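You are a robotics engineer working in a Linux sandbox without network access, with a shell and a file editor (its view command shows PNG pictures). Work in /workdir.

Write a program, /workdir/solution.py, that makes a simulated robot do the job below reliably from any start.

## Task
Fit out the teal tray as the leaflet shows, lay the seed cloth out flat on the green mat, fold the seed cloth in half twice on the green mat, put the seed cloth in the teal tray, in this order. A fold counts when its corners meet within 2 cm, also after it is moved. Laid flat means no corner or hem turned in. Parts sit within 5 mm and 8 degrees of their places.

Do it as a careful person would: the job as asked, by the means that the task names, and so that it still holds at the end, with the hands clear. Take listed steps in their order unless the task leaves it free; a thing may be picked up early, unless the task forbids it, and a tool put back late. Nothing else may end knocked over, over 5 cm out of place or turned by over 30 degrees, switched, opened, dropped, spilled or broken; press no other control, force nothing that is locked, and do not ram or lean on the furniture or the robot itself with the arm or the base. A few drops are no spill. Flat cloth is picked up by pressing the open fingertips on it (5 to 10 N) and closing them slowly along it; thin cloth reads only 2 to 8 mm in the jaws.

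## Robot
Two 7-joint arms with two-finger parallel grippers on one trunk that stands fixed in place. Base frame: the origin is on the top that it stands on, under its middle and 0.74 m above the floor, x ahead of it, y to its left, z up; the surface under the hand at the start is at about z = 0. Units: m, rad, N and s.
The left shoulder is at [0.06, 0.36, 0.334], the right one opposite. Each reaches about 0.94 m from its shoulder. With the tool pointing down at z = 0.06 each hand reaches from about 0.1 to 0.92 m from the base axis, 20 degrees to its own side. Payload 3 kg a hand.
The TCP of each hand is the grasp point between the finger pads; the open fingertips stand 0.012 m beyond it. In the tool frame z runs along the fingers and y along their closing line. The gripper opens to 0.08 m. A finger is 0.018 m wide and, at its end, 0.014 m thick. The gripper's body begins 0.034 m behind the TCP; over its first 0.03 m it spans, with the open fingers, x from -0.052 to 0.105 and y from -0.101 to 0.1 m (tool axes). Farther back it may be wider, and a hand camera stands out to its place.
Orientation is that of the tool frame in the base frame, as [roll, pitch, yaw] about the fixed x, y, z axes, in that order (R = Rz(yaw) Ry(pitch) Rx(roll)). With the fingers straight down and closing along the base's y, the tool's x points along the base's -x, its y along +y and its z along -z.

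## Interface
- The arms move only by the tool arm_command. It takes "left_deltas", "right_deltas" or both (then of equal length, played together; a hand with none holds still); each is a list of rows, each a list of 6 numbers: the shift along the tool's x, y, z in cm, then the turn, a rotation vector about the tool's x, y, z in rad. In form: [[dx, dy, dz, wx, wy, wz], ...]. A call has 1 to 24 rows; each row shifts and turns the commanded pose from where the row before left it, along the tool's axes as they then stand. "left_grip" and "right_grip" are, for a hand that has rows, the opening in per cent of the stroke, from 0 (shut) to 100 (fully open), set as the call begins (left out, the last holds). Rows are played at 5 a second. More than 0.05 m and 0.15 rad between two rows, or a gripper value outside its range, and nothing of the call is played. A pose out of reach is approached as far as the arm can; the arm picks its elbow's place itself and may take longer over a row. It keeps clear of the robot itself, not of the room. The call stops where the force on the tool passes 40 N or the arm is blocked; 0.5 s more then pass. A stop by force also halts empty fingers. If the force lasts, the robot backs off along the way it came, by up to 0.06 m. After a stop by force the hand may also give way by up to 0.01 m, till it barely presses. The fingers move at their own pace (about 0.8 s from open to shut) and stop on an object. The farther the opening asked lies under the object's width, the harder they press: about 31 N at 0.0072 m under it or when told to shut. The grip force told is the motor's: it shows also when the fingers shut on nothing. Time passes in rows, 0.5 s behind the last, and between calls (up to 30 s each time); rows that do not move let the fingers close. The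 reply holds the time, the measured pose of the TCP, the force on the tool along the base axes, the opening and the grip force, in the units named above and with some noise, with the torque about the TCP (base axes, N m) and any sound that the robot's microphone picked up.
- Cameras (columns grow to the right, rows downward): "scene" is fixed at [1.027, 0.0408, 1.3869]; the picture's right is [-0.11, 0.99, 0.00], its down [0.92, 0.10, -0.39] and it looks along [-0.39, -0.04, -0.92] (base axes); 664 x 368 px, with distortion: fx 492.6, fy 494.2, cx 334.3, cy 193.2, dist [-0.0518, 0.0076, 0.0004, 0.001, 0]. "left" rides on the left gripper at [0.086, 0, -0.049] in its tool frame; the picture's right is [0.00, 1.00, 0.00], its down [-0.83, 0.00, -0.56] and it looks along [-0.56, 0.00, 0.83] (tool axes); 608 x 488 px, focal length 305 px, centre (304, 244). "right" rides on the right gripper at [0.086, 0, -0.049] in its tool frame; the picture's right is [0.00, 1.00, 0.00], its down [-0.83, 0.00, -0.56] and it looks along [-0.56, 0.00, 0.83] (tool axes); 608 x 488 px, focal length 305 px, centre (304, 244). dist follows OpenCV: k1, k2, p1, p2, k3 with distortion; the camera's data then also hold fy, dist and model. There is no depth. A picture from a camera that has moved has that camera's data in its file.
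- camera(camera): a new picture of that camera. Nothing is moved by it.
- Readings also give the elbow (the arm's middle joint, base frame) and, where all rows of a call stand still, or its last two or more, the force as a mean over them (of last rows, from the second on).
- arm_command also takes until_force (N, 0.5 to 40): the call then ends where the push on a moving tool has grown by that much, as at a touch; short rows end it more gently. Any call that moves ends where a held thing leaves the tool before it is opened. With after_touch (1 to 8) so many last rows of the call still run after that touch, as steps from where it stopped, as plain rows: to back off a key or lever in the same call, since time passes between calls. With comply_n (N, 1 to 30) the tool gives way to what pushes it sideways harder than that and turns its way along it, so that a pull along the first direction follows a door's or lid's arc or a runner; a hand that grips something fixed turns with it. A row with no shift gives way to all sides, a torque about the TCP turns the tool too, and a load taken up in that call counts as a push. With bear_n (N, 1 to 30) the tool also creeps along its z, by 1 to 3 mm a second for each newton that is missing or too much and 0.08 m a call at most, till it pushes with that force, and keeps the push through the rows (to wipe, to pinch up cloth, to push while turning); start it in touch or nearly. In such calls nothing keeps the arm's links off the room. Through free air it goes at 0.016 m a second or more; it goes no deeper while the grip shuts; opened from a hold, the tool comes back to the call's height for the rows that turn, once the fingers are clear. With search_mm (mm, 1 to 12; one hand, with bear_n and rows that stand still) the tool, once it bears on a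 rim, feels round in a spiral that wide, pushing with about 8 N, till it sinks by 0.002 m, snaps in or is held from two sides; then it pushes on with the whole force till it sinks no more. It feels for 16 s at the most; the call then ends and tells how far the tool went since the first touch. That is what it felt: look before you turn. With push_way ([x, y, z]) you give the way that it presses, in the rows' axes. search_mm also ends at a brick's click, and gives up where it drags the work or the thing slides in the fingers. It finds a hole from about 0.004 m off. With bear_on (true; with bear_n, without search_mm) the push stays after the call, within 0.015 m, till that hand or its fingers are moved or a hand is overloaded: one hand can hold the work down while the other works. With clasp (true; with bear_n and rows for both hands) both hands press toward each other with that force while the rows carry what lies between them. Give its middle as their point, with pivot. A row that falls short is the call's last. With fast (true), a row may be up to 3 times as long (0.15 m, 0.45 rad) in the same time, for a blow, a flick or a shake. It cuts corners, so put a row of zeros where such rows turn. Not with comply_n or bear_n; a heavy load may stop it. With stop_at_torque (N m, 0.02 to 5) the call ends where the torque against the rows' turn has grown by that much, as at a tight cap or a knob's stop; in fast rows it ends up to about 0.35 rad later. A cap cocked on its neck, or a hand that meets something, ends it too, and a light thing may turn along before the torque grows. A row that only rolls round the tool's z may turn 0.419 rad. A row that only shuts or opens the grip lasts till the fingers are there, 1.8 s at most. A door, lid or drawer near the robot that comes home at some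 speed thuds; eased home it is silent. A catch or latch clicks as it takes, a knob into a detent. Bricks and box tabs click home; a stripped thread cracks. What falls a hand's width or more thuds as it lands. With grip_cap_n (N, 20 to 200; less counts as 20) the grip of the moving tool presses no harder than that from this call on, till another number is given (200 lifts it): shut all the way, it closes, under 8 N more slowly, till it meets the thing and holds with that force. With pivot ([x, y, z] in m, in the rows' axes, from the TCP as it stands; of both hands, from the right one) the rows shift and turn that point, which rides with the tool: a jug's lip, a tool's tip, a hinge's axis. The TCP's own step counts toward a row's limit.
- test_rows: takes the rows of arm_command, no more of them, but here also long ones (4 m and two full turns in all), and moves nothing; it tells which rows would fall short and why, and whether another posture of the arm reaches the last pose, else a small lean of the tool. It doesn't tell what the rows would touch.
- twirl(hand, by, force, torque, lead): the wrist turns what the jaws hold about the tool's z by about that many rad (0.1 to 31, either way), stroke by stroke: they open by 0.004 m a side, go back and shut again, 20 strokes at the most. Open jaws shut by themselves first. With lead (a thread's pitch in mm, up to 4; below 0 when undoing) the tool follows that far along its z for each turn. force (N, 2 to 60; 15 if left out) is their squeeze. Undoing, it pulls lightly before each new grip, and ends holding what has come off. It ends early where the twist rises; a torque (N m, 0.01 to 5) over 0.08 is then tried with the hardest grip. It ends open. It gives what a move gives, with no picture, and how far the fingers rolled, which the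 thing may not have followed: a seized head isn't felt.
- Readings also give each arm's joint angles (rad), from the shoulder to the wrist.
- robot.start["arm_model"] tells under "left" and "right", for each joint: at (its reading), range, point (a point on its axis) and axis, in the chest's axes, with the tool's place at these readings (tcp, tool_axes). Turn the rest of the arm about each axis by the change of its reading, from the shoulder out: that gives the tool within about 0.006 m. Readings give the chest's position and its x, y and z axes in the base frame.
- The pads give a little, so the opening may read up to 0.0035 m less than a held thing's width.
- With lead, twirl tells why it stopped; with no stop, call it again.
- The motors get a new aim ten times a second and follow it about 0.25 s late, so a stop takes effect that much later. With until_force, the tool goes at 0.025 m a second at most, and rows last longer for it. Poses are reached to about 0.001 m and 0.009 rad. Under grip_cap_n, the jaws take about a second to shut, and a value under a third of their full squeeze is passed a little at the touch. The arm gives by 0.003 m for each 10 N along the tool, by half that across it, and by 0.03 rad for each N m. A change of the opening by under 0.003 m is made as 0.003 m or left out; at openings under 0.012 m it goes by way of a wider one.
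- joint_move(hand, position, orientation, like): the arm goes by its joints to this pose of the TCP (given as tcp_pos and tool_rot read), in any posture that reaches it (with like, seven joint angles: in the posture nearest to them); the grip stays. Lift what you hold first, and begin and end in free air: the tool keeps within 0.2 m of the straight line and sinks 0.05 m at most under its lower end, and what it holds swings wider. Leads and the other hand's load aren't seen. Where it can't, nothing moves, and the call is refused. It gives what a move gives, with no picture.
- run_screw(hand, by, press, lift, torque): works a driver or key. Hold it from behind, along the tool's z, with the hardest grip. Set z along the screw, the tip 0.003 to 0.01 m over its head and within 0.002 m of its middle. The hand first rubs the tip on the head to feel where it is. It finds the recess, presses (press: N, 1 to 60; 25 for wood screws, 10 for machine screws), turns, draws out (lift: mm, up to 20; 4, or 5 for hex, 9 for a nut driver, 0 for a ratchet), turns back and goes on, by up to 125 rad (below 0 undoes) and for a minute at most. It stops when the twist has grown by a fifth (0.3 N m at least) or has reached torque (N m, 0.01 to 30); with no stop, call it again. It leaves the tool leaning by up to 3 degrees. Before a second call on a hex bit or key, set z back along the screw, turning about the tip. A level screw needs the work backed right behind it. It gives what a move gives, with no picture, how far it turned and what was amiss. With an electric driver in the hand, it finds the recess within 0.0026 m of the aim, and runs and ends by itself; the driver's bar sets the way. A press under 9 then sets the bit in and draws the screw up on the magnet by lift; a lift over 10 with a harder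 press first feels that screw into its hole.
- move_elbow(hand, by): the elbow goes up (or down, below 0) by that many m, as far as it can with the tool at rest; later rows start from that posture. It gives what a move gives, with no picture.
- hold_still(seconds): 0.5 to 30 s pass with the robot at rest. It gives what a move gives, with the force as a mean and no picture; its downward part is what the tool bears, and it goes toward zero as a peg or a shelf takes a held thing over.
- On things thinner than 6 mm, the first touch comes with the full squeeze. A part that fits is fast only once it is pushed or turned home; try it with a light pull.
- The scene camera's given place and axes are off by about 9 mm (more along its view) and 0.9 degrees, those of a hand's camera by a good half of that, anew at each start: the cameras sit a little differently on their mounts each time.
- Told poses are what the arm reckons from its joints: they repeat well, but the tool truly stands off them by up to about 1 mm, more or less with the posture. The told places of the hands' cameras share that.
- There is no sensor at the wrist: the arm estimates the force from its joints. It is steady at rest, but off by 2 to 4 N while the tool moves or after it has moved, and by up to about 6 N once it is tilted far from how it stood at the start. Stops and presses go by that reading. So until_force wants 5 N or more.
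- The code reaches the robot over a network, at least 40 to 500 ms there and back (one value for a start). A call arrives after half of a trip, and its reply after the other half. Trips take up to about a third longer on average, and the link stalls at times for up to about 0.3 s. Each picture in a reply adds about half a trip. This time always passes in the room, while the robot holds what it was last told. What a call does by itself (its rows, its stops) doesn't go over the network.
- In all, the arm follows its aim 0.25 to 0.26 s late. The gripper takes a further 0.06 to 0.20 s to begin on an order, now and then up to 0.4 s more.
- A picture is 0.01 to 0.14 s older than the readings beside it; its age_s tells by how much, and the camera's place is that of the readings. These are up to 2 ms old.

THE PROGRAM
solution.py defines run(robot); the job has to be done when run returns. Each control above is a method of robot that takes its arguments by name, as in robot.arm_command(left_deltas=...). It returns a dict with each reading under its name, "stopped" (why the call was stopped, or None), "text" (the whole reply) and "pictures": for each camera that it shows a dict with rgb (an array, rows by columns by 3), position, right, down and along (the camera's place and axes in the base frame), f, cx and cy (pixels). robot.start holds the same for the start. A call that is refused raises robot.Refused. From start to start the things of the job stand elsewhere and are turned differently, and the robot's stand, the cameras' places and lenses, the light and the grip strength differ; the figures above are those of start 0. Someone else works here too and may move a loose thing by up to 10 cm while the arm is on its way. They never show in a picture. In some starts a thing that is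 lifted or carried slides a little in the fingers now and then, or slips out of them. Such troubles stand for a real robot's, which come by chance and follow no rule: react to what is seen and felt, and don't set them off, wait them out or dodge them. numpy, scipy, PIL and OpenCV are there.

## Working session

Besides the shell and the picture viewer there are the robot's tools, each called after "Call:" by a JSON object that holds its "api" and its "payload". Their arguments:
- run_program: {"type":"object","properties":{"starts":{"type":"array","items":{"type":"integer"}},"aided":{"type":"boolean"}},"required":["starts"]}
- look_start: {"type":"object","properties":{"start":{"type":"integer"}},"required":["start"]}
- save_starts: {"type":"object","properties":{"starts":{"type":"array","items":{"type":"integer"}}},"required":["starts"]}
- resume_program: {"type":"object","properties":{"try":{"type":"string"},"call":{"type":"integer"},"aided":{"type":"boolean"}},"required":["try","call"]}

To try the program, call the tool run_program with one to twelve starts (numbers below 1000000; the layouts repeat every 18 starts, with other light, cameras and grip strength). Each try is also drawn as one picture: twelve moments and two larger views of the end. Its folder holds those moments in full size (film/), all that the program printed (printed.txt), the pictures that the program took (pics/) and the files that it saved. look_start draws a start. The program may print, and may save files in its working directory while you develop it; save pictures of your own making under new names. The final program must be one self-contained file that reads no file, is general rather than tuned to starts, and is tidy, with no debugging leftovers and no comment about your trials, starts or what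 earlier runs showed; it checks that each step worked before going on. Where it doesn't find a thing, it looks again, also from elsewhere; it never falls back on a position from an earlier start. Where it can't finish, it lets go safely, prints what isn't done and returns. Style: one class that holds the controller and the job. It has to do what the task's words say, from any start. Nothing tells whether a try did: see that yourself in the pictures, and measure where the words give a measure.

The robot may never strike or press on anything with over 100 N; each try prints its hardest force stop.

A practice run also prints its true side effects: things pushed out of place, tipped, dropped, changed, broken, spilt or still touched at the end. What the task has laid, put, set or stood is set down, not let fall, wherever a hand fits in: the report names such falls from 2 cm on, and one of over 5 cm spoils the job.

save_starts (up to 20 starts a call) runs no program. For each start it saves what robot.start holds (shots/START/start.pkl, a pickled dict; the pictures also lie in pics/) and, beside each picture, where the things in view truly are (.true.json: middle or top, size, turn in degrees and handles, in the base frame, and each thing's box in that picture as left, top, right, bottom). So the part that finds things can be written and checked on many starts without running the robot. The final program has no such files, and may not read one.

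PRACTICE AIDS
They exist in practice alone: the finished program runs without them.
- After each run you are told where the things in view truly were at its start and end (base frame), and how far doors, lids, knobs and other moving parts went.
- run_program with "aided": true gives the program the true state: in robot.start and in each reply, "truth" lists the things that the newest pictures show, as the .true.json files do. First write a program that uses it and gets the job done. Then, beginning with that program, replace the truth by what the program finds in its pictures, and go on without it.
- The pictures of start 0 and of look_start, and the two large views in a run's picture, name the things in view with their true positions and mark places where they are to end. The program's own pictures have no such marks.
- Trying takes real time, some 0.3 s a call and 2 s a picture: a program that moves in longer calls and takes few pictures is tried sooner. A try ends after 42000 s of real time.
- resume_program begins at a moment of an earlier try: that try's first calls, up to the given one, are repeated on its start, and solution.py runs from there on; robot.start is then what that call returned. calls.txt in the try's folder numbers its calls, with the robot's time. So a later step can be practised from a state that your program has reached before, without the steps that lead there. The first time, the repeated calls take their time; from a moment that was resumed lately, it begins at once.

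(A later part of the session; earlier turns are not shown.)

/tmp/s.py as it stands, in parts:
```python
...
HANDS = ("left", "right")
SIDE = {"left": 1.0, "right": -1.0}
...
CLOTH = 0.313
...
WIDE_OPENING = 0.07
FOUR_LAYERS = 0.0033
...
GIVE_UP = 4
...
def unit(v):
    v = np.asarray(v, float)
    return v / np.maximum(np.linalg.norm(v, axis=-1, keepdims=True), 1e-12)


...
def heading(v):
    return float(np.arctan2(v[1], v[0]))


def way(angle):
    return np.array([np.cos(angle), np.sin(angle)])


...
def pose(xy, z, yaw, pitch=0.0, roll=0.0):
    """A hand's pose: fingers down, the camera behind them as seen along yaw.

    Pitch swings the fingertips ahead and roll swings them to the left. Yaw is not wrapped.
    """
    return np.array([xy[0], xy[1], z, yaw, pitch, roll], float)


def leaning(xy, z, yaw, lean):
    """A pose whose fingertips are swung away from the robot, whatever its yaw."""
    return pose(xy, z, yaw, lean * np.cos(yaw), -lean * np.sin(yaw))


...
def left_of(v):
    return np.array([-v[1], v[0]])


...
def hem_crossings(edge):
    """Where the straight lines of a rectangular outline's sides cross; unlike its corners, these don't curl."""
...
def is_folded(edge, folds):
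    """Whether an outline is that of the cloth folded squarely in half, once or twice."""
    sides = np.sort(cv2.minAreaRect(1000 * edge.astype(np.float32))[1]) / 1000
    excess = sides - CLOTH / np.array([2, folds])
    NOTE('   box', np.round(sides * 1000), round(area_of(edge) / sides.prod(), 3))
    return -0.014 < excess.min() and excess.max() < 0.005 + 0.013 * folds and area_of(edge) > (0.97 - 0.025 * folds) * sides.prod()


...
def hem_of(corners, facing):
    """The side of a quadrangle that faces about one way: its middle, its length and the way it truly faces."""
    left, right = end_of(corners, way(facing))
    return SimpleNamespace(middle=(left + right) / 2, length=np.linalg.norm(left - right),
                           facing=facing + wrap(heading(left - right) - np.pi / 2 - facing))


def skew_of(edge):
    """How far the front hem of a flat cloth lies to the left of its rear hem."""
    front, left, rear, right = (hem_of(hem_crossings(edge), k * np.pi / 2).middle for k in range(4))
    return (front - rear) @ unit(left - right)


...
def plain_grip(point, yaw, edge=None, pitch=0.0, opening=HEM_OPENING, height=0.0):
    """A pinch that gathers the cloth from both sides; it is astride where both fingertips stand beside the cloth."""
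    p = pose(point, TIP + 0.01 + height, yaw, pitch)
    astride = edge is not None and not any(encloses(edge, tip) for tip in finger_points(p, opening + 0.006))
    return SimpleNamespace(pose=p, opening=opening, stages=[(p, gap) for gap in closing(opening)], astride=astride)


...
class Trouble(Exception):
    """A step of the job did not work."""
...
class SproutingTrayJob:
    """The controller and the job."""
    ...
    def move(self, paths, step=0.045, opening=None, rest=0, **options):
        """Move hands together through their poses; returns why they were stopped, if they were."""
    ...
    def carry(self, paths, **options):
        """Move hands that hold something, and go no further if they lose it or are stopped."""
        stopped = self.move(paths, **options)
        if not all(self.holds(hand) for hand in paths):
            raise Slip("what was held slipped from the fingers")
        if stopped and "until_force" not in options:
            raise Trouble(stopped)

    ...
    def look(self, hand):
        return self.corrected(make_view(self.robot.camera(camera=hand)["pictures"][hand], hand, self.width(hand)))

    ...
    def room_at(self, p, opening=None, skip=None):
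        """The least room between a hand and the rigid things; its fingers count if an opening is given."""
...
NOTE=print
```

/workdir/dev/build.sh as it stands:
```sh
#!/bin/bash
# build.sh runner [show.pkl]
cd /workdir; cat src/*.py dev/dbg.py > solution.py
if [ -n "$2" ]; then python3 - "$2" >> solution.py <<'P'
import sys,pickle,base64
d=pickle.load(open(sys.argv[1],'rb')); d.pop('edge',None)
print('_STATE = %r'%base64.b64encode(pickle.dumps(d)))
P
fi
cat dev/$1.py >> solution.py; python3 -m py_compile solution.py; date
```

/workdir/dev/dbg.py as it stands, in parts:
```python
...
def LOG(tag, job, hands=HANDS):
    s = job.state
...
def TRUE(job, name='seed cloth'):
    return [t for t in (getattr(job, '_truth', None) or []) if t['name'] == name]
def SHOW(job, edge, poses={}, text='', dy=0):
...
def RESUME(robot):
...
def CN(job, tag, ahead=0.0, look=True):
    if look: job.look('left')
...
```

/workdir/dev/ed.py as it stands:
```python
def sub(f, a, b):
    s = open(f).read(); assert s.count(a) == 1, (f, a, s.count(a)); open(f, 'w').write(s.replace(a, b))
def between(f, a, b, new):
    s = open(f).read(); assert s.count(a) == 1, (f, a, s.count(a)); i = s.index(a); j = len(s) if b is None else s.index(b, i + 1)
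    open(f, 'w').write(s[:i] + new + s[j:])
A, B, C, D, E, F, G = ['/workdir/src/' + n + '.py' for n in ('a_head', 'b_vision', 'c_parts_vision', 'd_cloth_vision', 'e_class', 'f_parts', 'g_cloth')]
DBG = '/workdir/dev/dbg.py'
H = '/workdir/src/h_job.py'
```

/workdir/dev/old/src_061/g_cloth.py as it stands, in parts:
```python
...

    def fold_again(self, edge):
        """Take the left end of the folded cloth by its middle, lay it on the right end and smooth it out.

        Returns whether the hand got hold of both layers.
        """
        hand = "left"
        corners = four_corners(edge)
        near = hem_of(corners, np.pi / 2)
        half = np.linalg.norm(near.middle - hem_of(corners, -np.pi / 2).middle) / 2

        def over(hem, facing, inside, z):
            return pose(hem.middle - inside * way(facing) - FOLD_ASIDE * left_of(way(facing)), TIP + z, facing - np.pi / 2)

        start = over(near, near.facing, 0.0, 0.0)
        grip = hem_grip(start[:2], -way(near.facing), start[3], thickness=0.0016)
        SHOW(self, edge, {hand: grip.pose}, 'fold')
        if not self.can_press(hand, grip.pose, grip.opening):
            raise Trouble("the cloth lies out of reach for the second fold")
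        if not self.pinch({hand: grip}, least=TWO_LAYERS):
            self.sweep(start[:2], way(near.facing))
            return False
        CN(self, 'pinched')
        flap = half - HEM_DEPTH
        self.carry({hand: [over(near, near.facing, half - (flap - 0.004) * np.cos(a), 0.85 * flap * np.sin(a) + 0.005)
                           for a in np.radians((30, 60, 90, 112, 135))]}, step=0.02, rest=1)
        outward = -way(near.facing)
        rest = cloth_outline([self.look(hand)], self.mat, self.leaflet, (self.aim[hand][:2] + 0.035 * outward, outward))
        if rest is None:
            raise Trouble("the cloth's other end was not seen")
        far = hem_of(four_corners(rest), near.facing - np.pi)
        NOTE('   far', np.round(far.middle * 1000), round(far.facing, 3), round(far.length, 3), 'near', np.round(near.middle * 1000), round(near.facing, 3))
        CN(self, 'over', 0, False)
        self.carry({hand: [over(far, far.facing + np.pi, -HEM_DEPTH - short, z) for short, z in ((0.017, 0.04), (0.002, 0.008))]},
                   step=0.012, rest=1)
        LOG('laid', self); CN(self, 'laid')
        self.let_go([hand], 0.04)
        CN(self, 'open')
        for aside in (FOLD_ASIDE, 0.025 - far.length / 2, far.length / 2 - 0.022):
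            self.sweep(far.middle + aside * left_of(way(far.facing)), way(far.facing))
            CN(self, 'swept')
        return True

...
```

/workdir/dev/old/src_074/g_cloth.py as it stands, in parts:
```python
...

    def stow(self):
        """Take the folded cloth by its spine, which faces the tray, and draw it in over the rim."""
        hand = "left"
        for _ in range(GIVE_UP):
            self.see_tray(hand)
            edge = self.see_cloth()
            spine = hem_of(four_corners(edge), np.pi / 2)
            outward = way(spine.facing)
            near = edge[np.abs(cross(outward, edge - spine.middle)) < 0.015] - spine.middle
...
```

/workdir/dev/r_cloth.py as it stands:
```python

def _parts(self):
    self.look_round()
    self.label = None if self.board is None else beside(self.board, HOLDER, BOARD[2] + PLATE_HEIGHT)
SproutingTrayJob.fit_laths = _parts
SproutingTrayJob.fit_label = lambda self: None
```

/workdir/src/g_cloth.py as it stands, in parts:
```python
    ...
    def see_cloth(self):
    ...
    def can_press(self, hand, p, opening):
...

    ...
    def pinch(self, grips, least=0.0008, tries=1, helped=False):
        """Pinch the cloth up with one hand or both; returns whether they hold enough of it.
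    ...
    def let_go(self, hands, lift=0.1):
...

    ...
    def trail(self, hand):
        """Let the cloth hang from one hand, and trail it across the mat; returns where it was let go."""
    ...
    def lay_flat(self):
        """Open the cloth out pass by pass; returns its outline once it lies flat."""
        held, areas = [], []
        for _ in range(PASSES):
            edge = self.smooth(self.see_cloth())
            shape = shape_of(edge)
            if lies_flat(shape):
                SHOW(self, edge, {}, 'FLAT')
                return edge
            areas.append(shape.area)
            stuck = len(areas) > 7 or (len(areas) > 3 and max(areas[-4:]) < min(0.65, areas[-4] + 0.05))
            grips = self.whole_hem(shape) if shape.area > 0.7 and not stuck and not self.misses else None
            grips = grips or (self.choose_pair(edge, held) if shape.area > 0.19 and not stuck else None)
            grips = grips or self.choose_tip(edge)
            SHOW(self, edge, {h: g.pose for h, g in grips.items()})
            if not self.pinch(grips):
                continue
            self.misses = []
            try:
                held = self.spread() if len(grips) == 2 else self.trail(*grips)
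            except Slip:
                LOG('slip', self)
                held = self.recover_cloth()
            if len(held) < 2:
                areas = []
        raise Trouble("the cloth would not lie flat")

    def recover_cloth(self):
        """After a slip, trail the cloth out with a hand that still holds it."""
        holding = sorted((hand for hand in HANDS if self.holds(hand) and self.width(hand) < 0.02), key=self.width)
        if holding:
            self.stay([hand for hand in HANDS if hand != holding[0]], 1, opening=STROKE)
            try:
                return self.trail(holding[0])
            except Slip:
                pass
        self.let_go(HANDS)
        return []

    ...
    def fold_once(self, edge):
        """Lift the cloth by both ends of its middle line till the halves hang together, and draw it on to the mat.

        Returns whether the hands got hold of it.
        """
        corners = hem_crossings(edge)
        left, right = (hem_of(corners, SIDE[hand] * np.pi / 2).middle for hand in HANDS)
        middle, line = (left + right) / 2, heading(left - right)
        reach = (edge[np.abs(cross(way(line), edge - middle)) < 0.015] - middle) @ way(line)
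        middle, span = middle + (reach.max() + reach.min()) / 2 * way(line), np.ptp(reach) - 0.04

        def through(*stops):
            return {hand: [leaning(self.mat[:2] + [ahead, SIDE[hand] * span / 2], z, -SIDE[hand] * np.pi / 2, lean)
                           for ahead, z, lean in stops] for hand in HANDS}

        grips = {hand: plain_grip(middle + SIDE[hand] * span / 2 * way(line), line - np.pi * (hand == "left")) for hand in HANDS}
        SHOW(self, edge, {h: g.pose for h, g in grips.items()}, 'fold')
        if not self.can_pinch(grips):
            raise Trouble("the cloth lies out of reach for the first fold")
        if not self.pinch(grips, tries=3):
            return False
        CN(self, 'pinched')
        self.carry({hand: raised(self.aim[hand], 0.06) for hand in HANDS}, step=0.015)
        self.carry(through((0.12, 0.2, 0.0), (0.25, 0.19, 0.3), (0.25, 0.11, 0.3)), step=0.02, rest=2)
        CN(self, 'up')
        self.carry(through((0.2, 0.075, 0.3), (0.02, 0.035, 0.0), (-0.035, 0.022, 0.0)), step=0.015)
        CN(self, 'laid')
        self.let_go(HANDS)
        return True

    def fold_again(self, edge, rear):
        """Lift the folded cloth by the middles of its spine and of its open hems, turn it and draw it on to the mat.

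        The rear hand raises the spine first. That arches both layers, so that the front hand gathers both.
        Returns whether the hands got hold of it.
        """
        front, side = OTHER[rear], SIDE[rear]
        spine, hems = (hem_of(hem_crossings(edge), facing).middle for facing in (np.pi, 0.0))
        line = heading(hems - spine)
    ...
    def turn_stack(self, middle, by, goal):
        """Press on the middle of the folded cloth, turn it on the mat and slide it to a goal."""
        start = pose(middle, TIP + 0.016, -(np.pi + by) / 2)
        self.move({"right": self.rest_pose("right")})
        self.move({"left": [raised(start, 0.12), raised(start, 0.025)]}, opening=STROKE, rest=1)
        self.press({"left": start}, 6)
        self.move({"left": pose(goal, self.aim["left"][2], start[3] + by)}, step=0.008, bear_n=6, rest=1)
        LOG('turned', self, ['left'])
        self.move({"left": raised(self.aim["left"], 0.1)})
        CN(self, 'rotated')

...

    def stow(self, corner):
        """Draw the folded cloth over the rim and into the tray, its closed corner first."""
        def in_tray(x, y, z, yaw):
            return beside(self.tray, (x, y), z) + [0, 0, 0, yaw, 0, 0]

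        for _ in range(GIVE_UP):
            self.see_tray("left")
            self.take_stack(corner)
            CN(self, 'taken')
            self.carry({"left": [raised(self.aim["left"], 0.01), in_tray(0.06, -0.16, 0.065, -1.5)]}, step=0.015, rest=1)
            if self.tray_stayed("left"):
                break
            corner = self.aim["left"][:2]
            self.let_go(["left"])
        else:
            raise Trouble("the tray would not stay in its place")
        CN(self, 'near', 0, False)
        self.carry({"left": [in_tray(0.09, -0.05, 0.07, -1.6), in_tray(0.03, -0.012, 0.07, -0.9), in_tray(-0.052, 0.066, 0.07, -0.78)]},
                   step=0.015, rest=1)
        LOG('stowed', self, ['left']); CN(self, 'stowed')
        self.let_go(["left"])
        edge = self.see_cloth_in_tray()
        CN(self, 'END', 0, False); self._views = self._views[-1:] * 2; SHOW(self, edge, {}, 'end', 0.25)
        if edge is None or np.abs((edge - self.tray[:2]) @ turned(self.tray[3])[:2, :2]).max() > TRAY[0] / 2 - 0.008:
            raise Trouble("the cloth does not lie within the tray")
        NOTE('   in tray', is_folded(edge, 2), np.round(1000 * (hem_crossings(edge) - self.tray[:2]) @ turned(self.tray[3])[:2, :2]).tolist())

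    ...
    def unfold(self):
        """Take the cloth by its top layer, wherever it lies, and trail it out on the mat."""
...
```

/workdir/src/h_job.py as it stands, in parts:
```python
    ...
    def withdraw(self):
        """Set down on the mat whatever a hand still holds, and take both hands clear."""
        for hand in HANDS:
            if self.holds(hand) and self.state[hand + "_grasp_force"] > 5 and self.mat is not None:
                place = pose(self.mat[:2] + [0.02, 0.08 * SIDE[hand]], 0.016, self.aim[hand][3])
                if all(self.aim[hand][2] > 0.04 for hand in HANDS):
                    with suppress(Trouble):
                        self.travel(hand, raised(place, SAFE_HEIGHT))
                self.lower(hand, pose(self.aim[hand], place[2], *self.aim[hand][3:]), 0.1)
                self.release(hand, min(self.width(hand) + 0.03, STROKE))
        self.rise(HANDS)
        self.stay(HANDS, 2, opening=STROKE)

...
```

View /workdir/v/a.png

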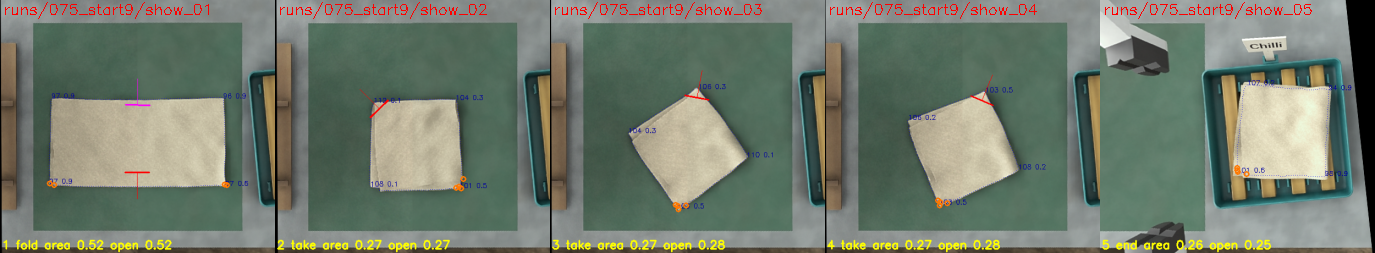

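```bash
cd /workdir && sed -i 's/start = pose(middle, TIP + 0.016, /start = pose(middle, TIP + 0.01, /' src/g_cloth.py; for s in 0 4 5 7 8 9 10 12 17; do echo "== $s"; grep -A2 "FLAT" runs/055_start$s/log.txt | grep corners | cut -c12-110; grep -E "CN (up|FOLDED)" runs/055_start$s/log.txt | head -2 | cut -c1-110; done; grep -n "camera" runs/055_start9/calls.txt | tail -12 | cut -c1-60
```

```text
== 0
[[682, -149, 1], [380, -146, 3], [375, 160, 15], [680, 162, 1]] sides [311. 302. 306. 305.] 0.96 0.
   CN up [[779,-157,-41],[766,-149,-44],[760,162,-43],[772,155,-42]] pairs 14 16 all 320 0.112
   CN FOLDED [[612,-157,6],[615,-151,5],[614,163,1],[613,155,3]] pairs 7 8 all 320 0.009
== 4
[[687, -105, 3], [688, 201, 5], [383, 215, 16], [387, -101, 16]] sides [300. 306. 306. 316.] 0.98 0
   CN up [[768,-104,-42],[793,202,-37],[750,217,-40],[750,-98,-37]] pairs 20 46 all 322 0.113
   CN FOLDED [[613,-103,5],[612,205,7],[611,219,1],[615,-99,1]] pairs 6 15 all 322 0.011
== 5
[[392, -249, 18], [688, -242, 1], [683, 72, 1], [378, 52, 16]] sides [301. 297. 314. 306.] 0.96 0.0
   CN up [[755,-250,-39],[784,-246,-42],[793,69,-40],[754,60,-37]] pairs 29 40 all 321 0.112
   CN FOLDED [[614,-254,1],[616,-244,5],[615,68,2],[614,63,1]] pairs 5 11 all 322 0.011
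== 7
[[387, 66, 16], [688, 65, 1], [690, -250, 9], [389, -247, 17]] sides [313. 301. 315. 301.] 0.97 0.0
   CN up [[751,66,-37],[758,59,-37],[781,-252,-41],[748,-249,-33]] pairs 10 34 all 319 0.113
   CN FOLDED [[613,68,1],[613,62,3],[615,-251,7],[615,-250,1]] pairs 6 6 all 319 0.009
== 8
[[689, -150, 11], [379, -144, 9], [375, 163, 10], [687, 159, 3]] sides [309. 310. 307. 312.] 0.99 0
   CN up [[783,-148,-42],[762,-146,-43],[759,167,-43],[785,159,-41]] pairs 21 27 all 316 0.112
   CN FOLDED [[615,-148,18],[613,-151,8],[616,166,1],[617,159,6]] pairs 9 11 all 317 0.018
== 9
[[378, -146, 8], [386, 164, 18], [688, 175, 7], [690, -139, 1]] sides [312. 310. 302. 314.] 0.96 0.
   CN up [[761,-152,-44],[749,159,-37],[783,167,-41],[770,-147,-42]] pairs 10 35 all 320 0.113
   CN FOLDED [[613,-156,6],[615,162,1],[616,166,9],[616,-148,5]] pairs 9 9 all 322 0.011
== 10
[[381, -104, 10], [368, 202, 1], [677, 221, 6], [691, -89, 1]] sides [310. 306. 310. 310.] 0.98 0.0
   CN up [[749,-105,-39],[761,204,-45],[781,212,-40],[773,-96,-43]] pairs 22 26 all 319 0.113
   CN FOLDED [[615,-108,1],[614,206,9],[614,209,11],[617,-100,3]] pairs 4 8 all 317 0.012
== 12
[[688, 63, 1], [688, -241, 1], [382, -248, 15], [378, 56, 10]] sides [310. 304. 306. 304.] 0.97 0.0
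   CN up [[768,58,-41],[764,-247,-35],[755,-251,-36],[757,52,-41]] pairs 10 13 all 309 0.113
   CN FOLDED [[615,61,6],[613,-250,3],[613,-256,1],[613,57,5]] pairs 5 6 all 317 0.011
== 17
[[692, -98, 5], [687, 215, 2], [378, 215, 12], [390, -97, 18]] sides [302. 313. 309. 312.] 0.98 0.0
   CN up [[782,-103,-41],[768,211,-38],[767,214,-46],[752,-101,-34]] pairs 9 31 all 317 0.113
   CN FOLDED [[615,-102,7],[615,210,5],[614,216,4],[614,-102,1]] pairs 6 6 all 318 0.01
387:387 651.8 s camera
389:389 656.9 s camera
393:393 662.5 s camera
394:394 662.6 s camera
417:417 696.5 s camera
418:418 696.6 s camera
440:440 728.7 s camera
441:441 728.8 s camera
463:463 762.5 s camera
464:464 762.6 s camera
486:486 796.3 s camera
487:487 796.4 s camera
```

```bash
cd /workdir; for s in 0 4 5 9; do d=runs/055_start$s; t=$(grep -B3 "CN up" $d/log.txt | grep lifted | awk '{print $1}'); echo "$s $t $(grep -B12 'CN up' $d/log.txt | grep '^show' | tail -1)"; awk -v t=$t '$2>=t-0.2 && $2<t+14' $d/calls.txt | cut -c1-50 | tr '\n' ';'; echo; done
```

```text
0 512.1 show 7 fold area 0.98 open 0.96
312 512.1 s arm_command;313 512.2 s camera;314 513.8 s arm_command;315 518.5 s arm_command;316 518.6 s camera;317 524.4 s arm_command;318 524.5 s camera;319 525.7 s arm_command;
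4 594.5 show 5 fold area 0.99 open 0.98
291 594.5 s arm_command;292 595.0 s camera;293 597.0 s arm_command;294 602.1 s arm_command;295 602.6 s camera;296 608.2 s arm_command;
5 603.1 show 8 fold area 0.98 open 0.96
353 603.1 s arm_command;354 603.2 s camera;355 604.6 s arm_command;356 609.4 s arm_command;357 609.4 s camera;358 614.4 s arm_command;359 614.5 s camera;360 615.7 s arm_command;361 617.0 s arm_command;
9 645.0 show 8 fold area 0.99 open 0.96
383 645.0 s arm_command;384 645.1 s camera;385 646.9 s arm_command;386 651.7 s arm_command;387 651.8 s camera;388 656.8 s arm_command;389 656.9 s camera;390 658.3 s arm_command;
```

```bash
cd /workdir && cat > dev/a1.py <<'E'

def run(robot):
    job = RESUME(robot)
    m = job.mat[:2]; span = job.aim['left'][1] - job.aim['right'][1]
    def line(ahead, z, tilt=0.0, lean=0.0):
        return {h: leaning(m + [ahead, SIDE[h] * span / 2 * np.cos(tilt)], z + SIDE[h] * span / 2 * np.sin(tilt), -SIDE[h] * np.pi / 2, lean) for h in HANDS}
    def S(tag):
        job.look('left'); c = np.array(TRUE(job)[0]['own_corners']) * 1000
        NOTE(tag, 'dy %.0f %.0f' % (c[0, 1] - c[3, 1], c[1, 1] - c[2, 1]), str(np.round(c).astype(int).tolist()).replace(' ', ''))
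    job.carry(line(0.1, 0.28), step=0.02, rest=5); S('level')
    for a in (0.3, 0.6, 0.9):
        for t in (a, 0.0, -a, 0.0):
            job.carry({h: [line(0.1, 0.28, (t + np.arcsin((job.aim['left'][2] - job.aim['right'][2]) / span)) / 2)[h], line(0.1, 0.28, t)[h]] for h in HANDS}, step=0.02, rest=5); S('tilt %.1f' % t)
E
dev/build.sh a1 runs/055_start4/show_05.pkl
```

```text
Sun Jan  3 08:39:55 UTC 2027
```

Call:
{"api": "resume_program", "payload": {"try": "055_start4", "call": 293, "aided": true}}

```text
start 4: the program ran to its end; ended at 649 s after 27 calls; force stops 0; side effects: seed cloth is still touched; picture: runs/076_start4/film.png
truly, at the start (base frame, m): teal tray middle [0.522, 0.372, 0.016], turned 94.0 degrees; bamboo lath middle [0.356, -0.233, 0.006], turned 4.0 degrees; bamboo lath middle [0.56, -0.287, 0.022], turned 90.0 degrees; bamboo lath middle [0.56, -0.233, 0.022], turned 90.0 degrees; bamboo lath middle [0.577, -0.146, 0.012], turned 175.0 degrees; white seed label middle [0.391, -0.23, 0.049], turned 90.0 degrees; seed cloth middle [0.447, 0.104, 0.026], its own corners [[0.55, 0.122, 0.013], [0.466, 0.117, 0.001], [0.357, 0.12, 0.001], [0.464, 0.063, 0.04]], 15% lying open; green mat top [0.51, 0.055, 0.0], turned 90.0 degrees; teal tray top [0.528, 0.372, 0.016], turned 94.0 degrees; parts board middle [0.53, -0.26, 0.014], turned 90.0 degrees
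truly, at the end (base frame, m): teal tray middle [0.521, 0.374, 0.016], turned 94.0 degrees; bamboo lath middle [0.533, 0.297, 0.01], turned 94.0 degrees; bamboo lath middle [0.53, 0.349, 0.01], turned -86.0 degrees; bamboo lath middle [0.522, 0.453, 0.01], turned 94.0 degrees; bamboo lath middle [0.526, 0.401, 0.01], turned -86.0 degrees; white seed label middle [0.405, 0.366, 0.053], turned 94.0 degrees; seed cloth middle [0.613, 0.054, 0.198], its own corners [[0.623, -0.103, 0.129], [0.622, 0.2, 0.127], [0.593, 0.215, 0.129], [0.59, -0.1, 0.134]], 10% lying open; green mat top [0.51, 0.055, 0.0], turned 90.0 degrees; teal tray top [0.528, 0.374, 0.016], turned 94.0 degrees; parts board middle [0.53, -0.26, 0.014], turned 90.0 degrees
```

```bash
cd /workdir; cut -c1-130 runs/076_start4/log.txt
```

```text
level dy -6 -16 [[619,-105,126],[629,201,129],[593,217,131],[597,-99,132]]
tilt 0.3 dy -4 -42 [[612,-59,93],[652,207,177],[600,249,187],[594,-55,98]]
tilt 0.0 dy -6 -17 [[617,-105,126],[628,200,129],[593,217,131],[595,-99,133]]
tilt -0.3 dy -6 -17 [[615,-127,178],[628,157,96],[598,174,96],[575,-121,187]]
tilt 0.0 dy -4 -16 [[622,-104,128],[629,200,128],[592,216,130],[595,-100,133]]
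tilt 0.6 dy -3 -51 [[611,-8,73],[657,185,216],[648,236,231],[593,-5,78]]
tilt 0.0 dy -4 -17 [[622,-104,127],[630,199,128],[596,216,130],[592,-100,133]]
tilt -0.6 dy -32 -14 [[620,-119,221],[632,110,76],[603,124,73],[531,-87,241]]
tilt 0.0 dy -3 -16 [[624,-102,127],[631,201,129],[594,217,130],[594,-99,133]]
tilt 0.9 dy -2 -43 [[601,44,65],[684,153,254],[624,196,248],[581,46,73]]
tilt 0.0 dy -3 -15 [[622,-102,125],[625,202,127],[594,217,129],[591,-99,131]]
tilt -0.9 dy -67 -16 [[591,-118,264],[643,59,67],[616,75,62],[523,-51,274]]
tilt 0.0 dy -3 -15 [[622,-103,129],[623,200,127],[594,215,129],[589,-100,134]]
```

```bash
cd /workdir && cp -r src dev/old/src_075 && cat > /tmp/e4.py <<'EOF'
import sys; sys.path.insert(0,'dev')
from ed import *
sub(G,'''        Returns whether the hands got hold of it.
        """
        corners = hem_crossings(edge)
''','''        Where the cloth is out of square, the line is turned to bring its corners nearer together.
        Returns whether the hands got hold of it.
        """
        corners = hem_crossings(edge)
''')
sub(G,'middle, line = (left + right) / 2, heading(left - right)\n','middle, line = (left + right) / 2, heading(left - right) + 0.7 * skew_of(edge) / CLOTH\n')
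between(G,'    def fold_again(self','    def stow(self','''    def fold_again(self, edge):
        """Lift the folded cloth by the middles of its spine and of its open hems, turn it and draw it on to the mat.

        The left hand raises the spine first. That arches both layers, so that the right hand gathers both.
        Returns whether the hands got hold of it.
        """
        spine, hems = (hem_of(hem_crossings(edge), facing).middle for facing in (np.pi, 0.0))
        line = heading(hems - spine)
        left = plain_grip(spine + 0.011 * way(line), line, pitch=0.3)
        right = plain_grip(hems - 0.025 * way(line), line + np.pi, pitch=0.32, opening=WIDE_OPENING, height=0.002)
        SHOW(self, edge, {'left': left.pose, 'right': right.pose}, 'fold')
        if not (self.can_press("left", left.pose, left.opening) and self.can_press("right", right.pose, right.opening)):
            raise Trouble("the cloth lies out of reach for the second fold")
        if not self.pinch({"left": left}, tries=3):
            return False
        self.carry({"left": pose(left.pose, 0.045, line, 0.42)}, step=0.015, rest=1)
        if not self.pinch({"right": right}, FOUR_LAYERS, tries=3, helped=True):
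            self.move({"left": left.pose}, step=0.015)
            self.let_go(["left"])
            return False
        CN(self, 'pinched')
        span = np.linalg.norm((self.aim["left"] - self.aim["right"])[:2])
        middle, turn = left.pose[:2] + span / 2 * way(line), line + np.pi / 2
        gathered = (right.opening + 0.008 - left.opening) / 2

        def both(point, z, yaw, pitch, lean=0.0, lying=0.0):
            poses = {hand: leaning(point + SIDE[hand] * span / 2 * left_of(way(yaw)), z, yaw - SIDE[hand] * np.pi / 2, lean)
                     + [0, 0, 0, 0, pitch, 0] for hand in HANDS}
            poses["left"][:3] += gathered * np.array([-lying, 0.0, 1 - lying])
            return poses

        def through(*stops):
            return {hand: [both(*stop)[hand] for stop in stops] for hand in HANDS}

        def ahead(by):
            return self.mat[:2] + [by, 0.0]

        self.carry(through((middle, 0.1, turn, 0.4), (middle, 0.17, turn, 0.4)), step=0.015, rest=1)
        self.carry(through(*((middle + k * (ahead(0.12) - middle), 0.17, (1 - k) * turn, 0.4) for k in np.linspace(0, 1, 9)[1:])),
                   step=0.02, rest=3)
        CN(self, 'turned')
        self.carry(through((ahead(0.25), 0.17, 0.0, 0.2, 0.3), (ahead(0.25), 0.095, 0.0, 0.2, 0.3)), step=0.02, rest=2)
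        self.carry(through((ahead(0.2), 0.065, 0.0, 0.2, 0.4, 0.3), (ahead(0.04), 0.035, 0.0, 0.2, 0.45, 0.8),
                           (ahead(-0.015), 0.028, 0.0, 0.2, 0.45, 1.0)), step=0.015)
        LOG('laid', self); CN(self, 'laid')
        self.let_go(HANDS)
        return True

    def fold(self, edge):
        """Fold the flat cloth twice; its middle ends as the rear left corner."""
        NOTE('   skew %.1f' % (1000 * skew_of(edge)))
        for folds, make in ((1, self.fold_once), (2, self.fold_again)):
            for _ in range(GIVE_UP):
                made = make(edge)
                edge = self.see_cloth()
                CN(self, 'FOLDED' if made else 'MISSED', 0, False)
                if made:
                    break
            if not is_folded(edge, folds):
                SHOW(self, edge, {}, 'BAD')
                raise Trouble("a fold did not come out square")

    # ------------------------------------------------------------ putting the cloth in the tray

    def take_stack(self):
        """Take the folded cloth by its closed corner, which points to the left and the rear."""
        for _ in range(GIVE_UP):
            edge = self.see_cloth()
            corners = hem_crossings(edge)
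            corner = corners[np.argmax(corners @ way(2.0))]
            inward = unit(corners.mean(0) - corner)
            grip = plain_grip(corner + 0.02 * inward, heading(inward), edge, opening=WIDE_OPENING)
            SHOW(self, edge, {'left': grip.pose}, 'take')
            if self.room_at(grip.pose, grip.opening) > 0.003 and self.pinch({"left": grip}, 0.002):
                return
        raise Trouble("the folded cloth could not be picked up")

''')
sub(G,'def stow(self, corner):','def stow(self):')
sub(G,'self.take_stack(corner)','self.take_stack()')
sub(G,'''            corner = self.aim["left"][:2]
''','')
sub(G,'''            except Slip:
                LOG('slip', self)''','''            except Trouble:
                LOG('slip', self)''')
sub(G,'''            try:
                return self.trail(holding[0])
            except Slip:
                pass
''','''            with suppress(Trouble):
                return self.trail(holding[0])
''')
sub(G,'"""After a slip, trail','"""After a slip or a stop, trail')
EOF
python3 /tmp/e4.py; cat dev/r_cloth.py > dev/r_cloth2.py; cat >> dev/r_cloth2.py <<'E'
_hc = SproutingTrayJob.handle_cloth
def hc(self):
    try: _hc(self)
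    except Trouble as e: NOTE('TROUBLE (1st)', e)
    NOTE('AGAIN'); self.unfold(); CN(self, 'UNFOLDED'); _hc(self)
SproutingTrayJob.handle_cloth = hc
E
dev/build.sh r_cloth2
```

```text
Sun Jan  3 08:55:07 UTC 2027
```

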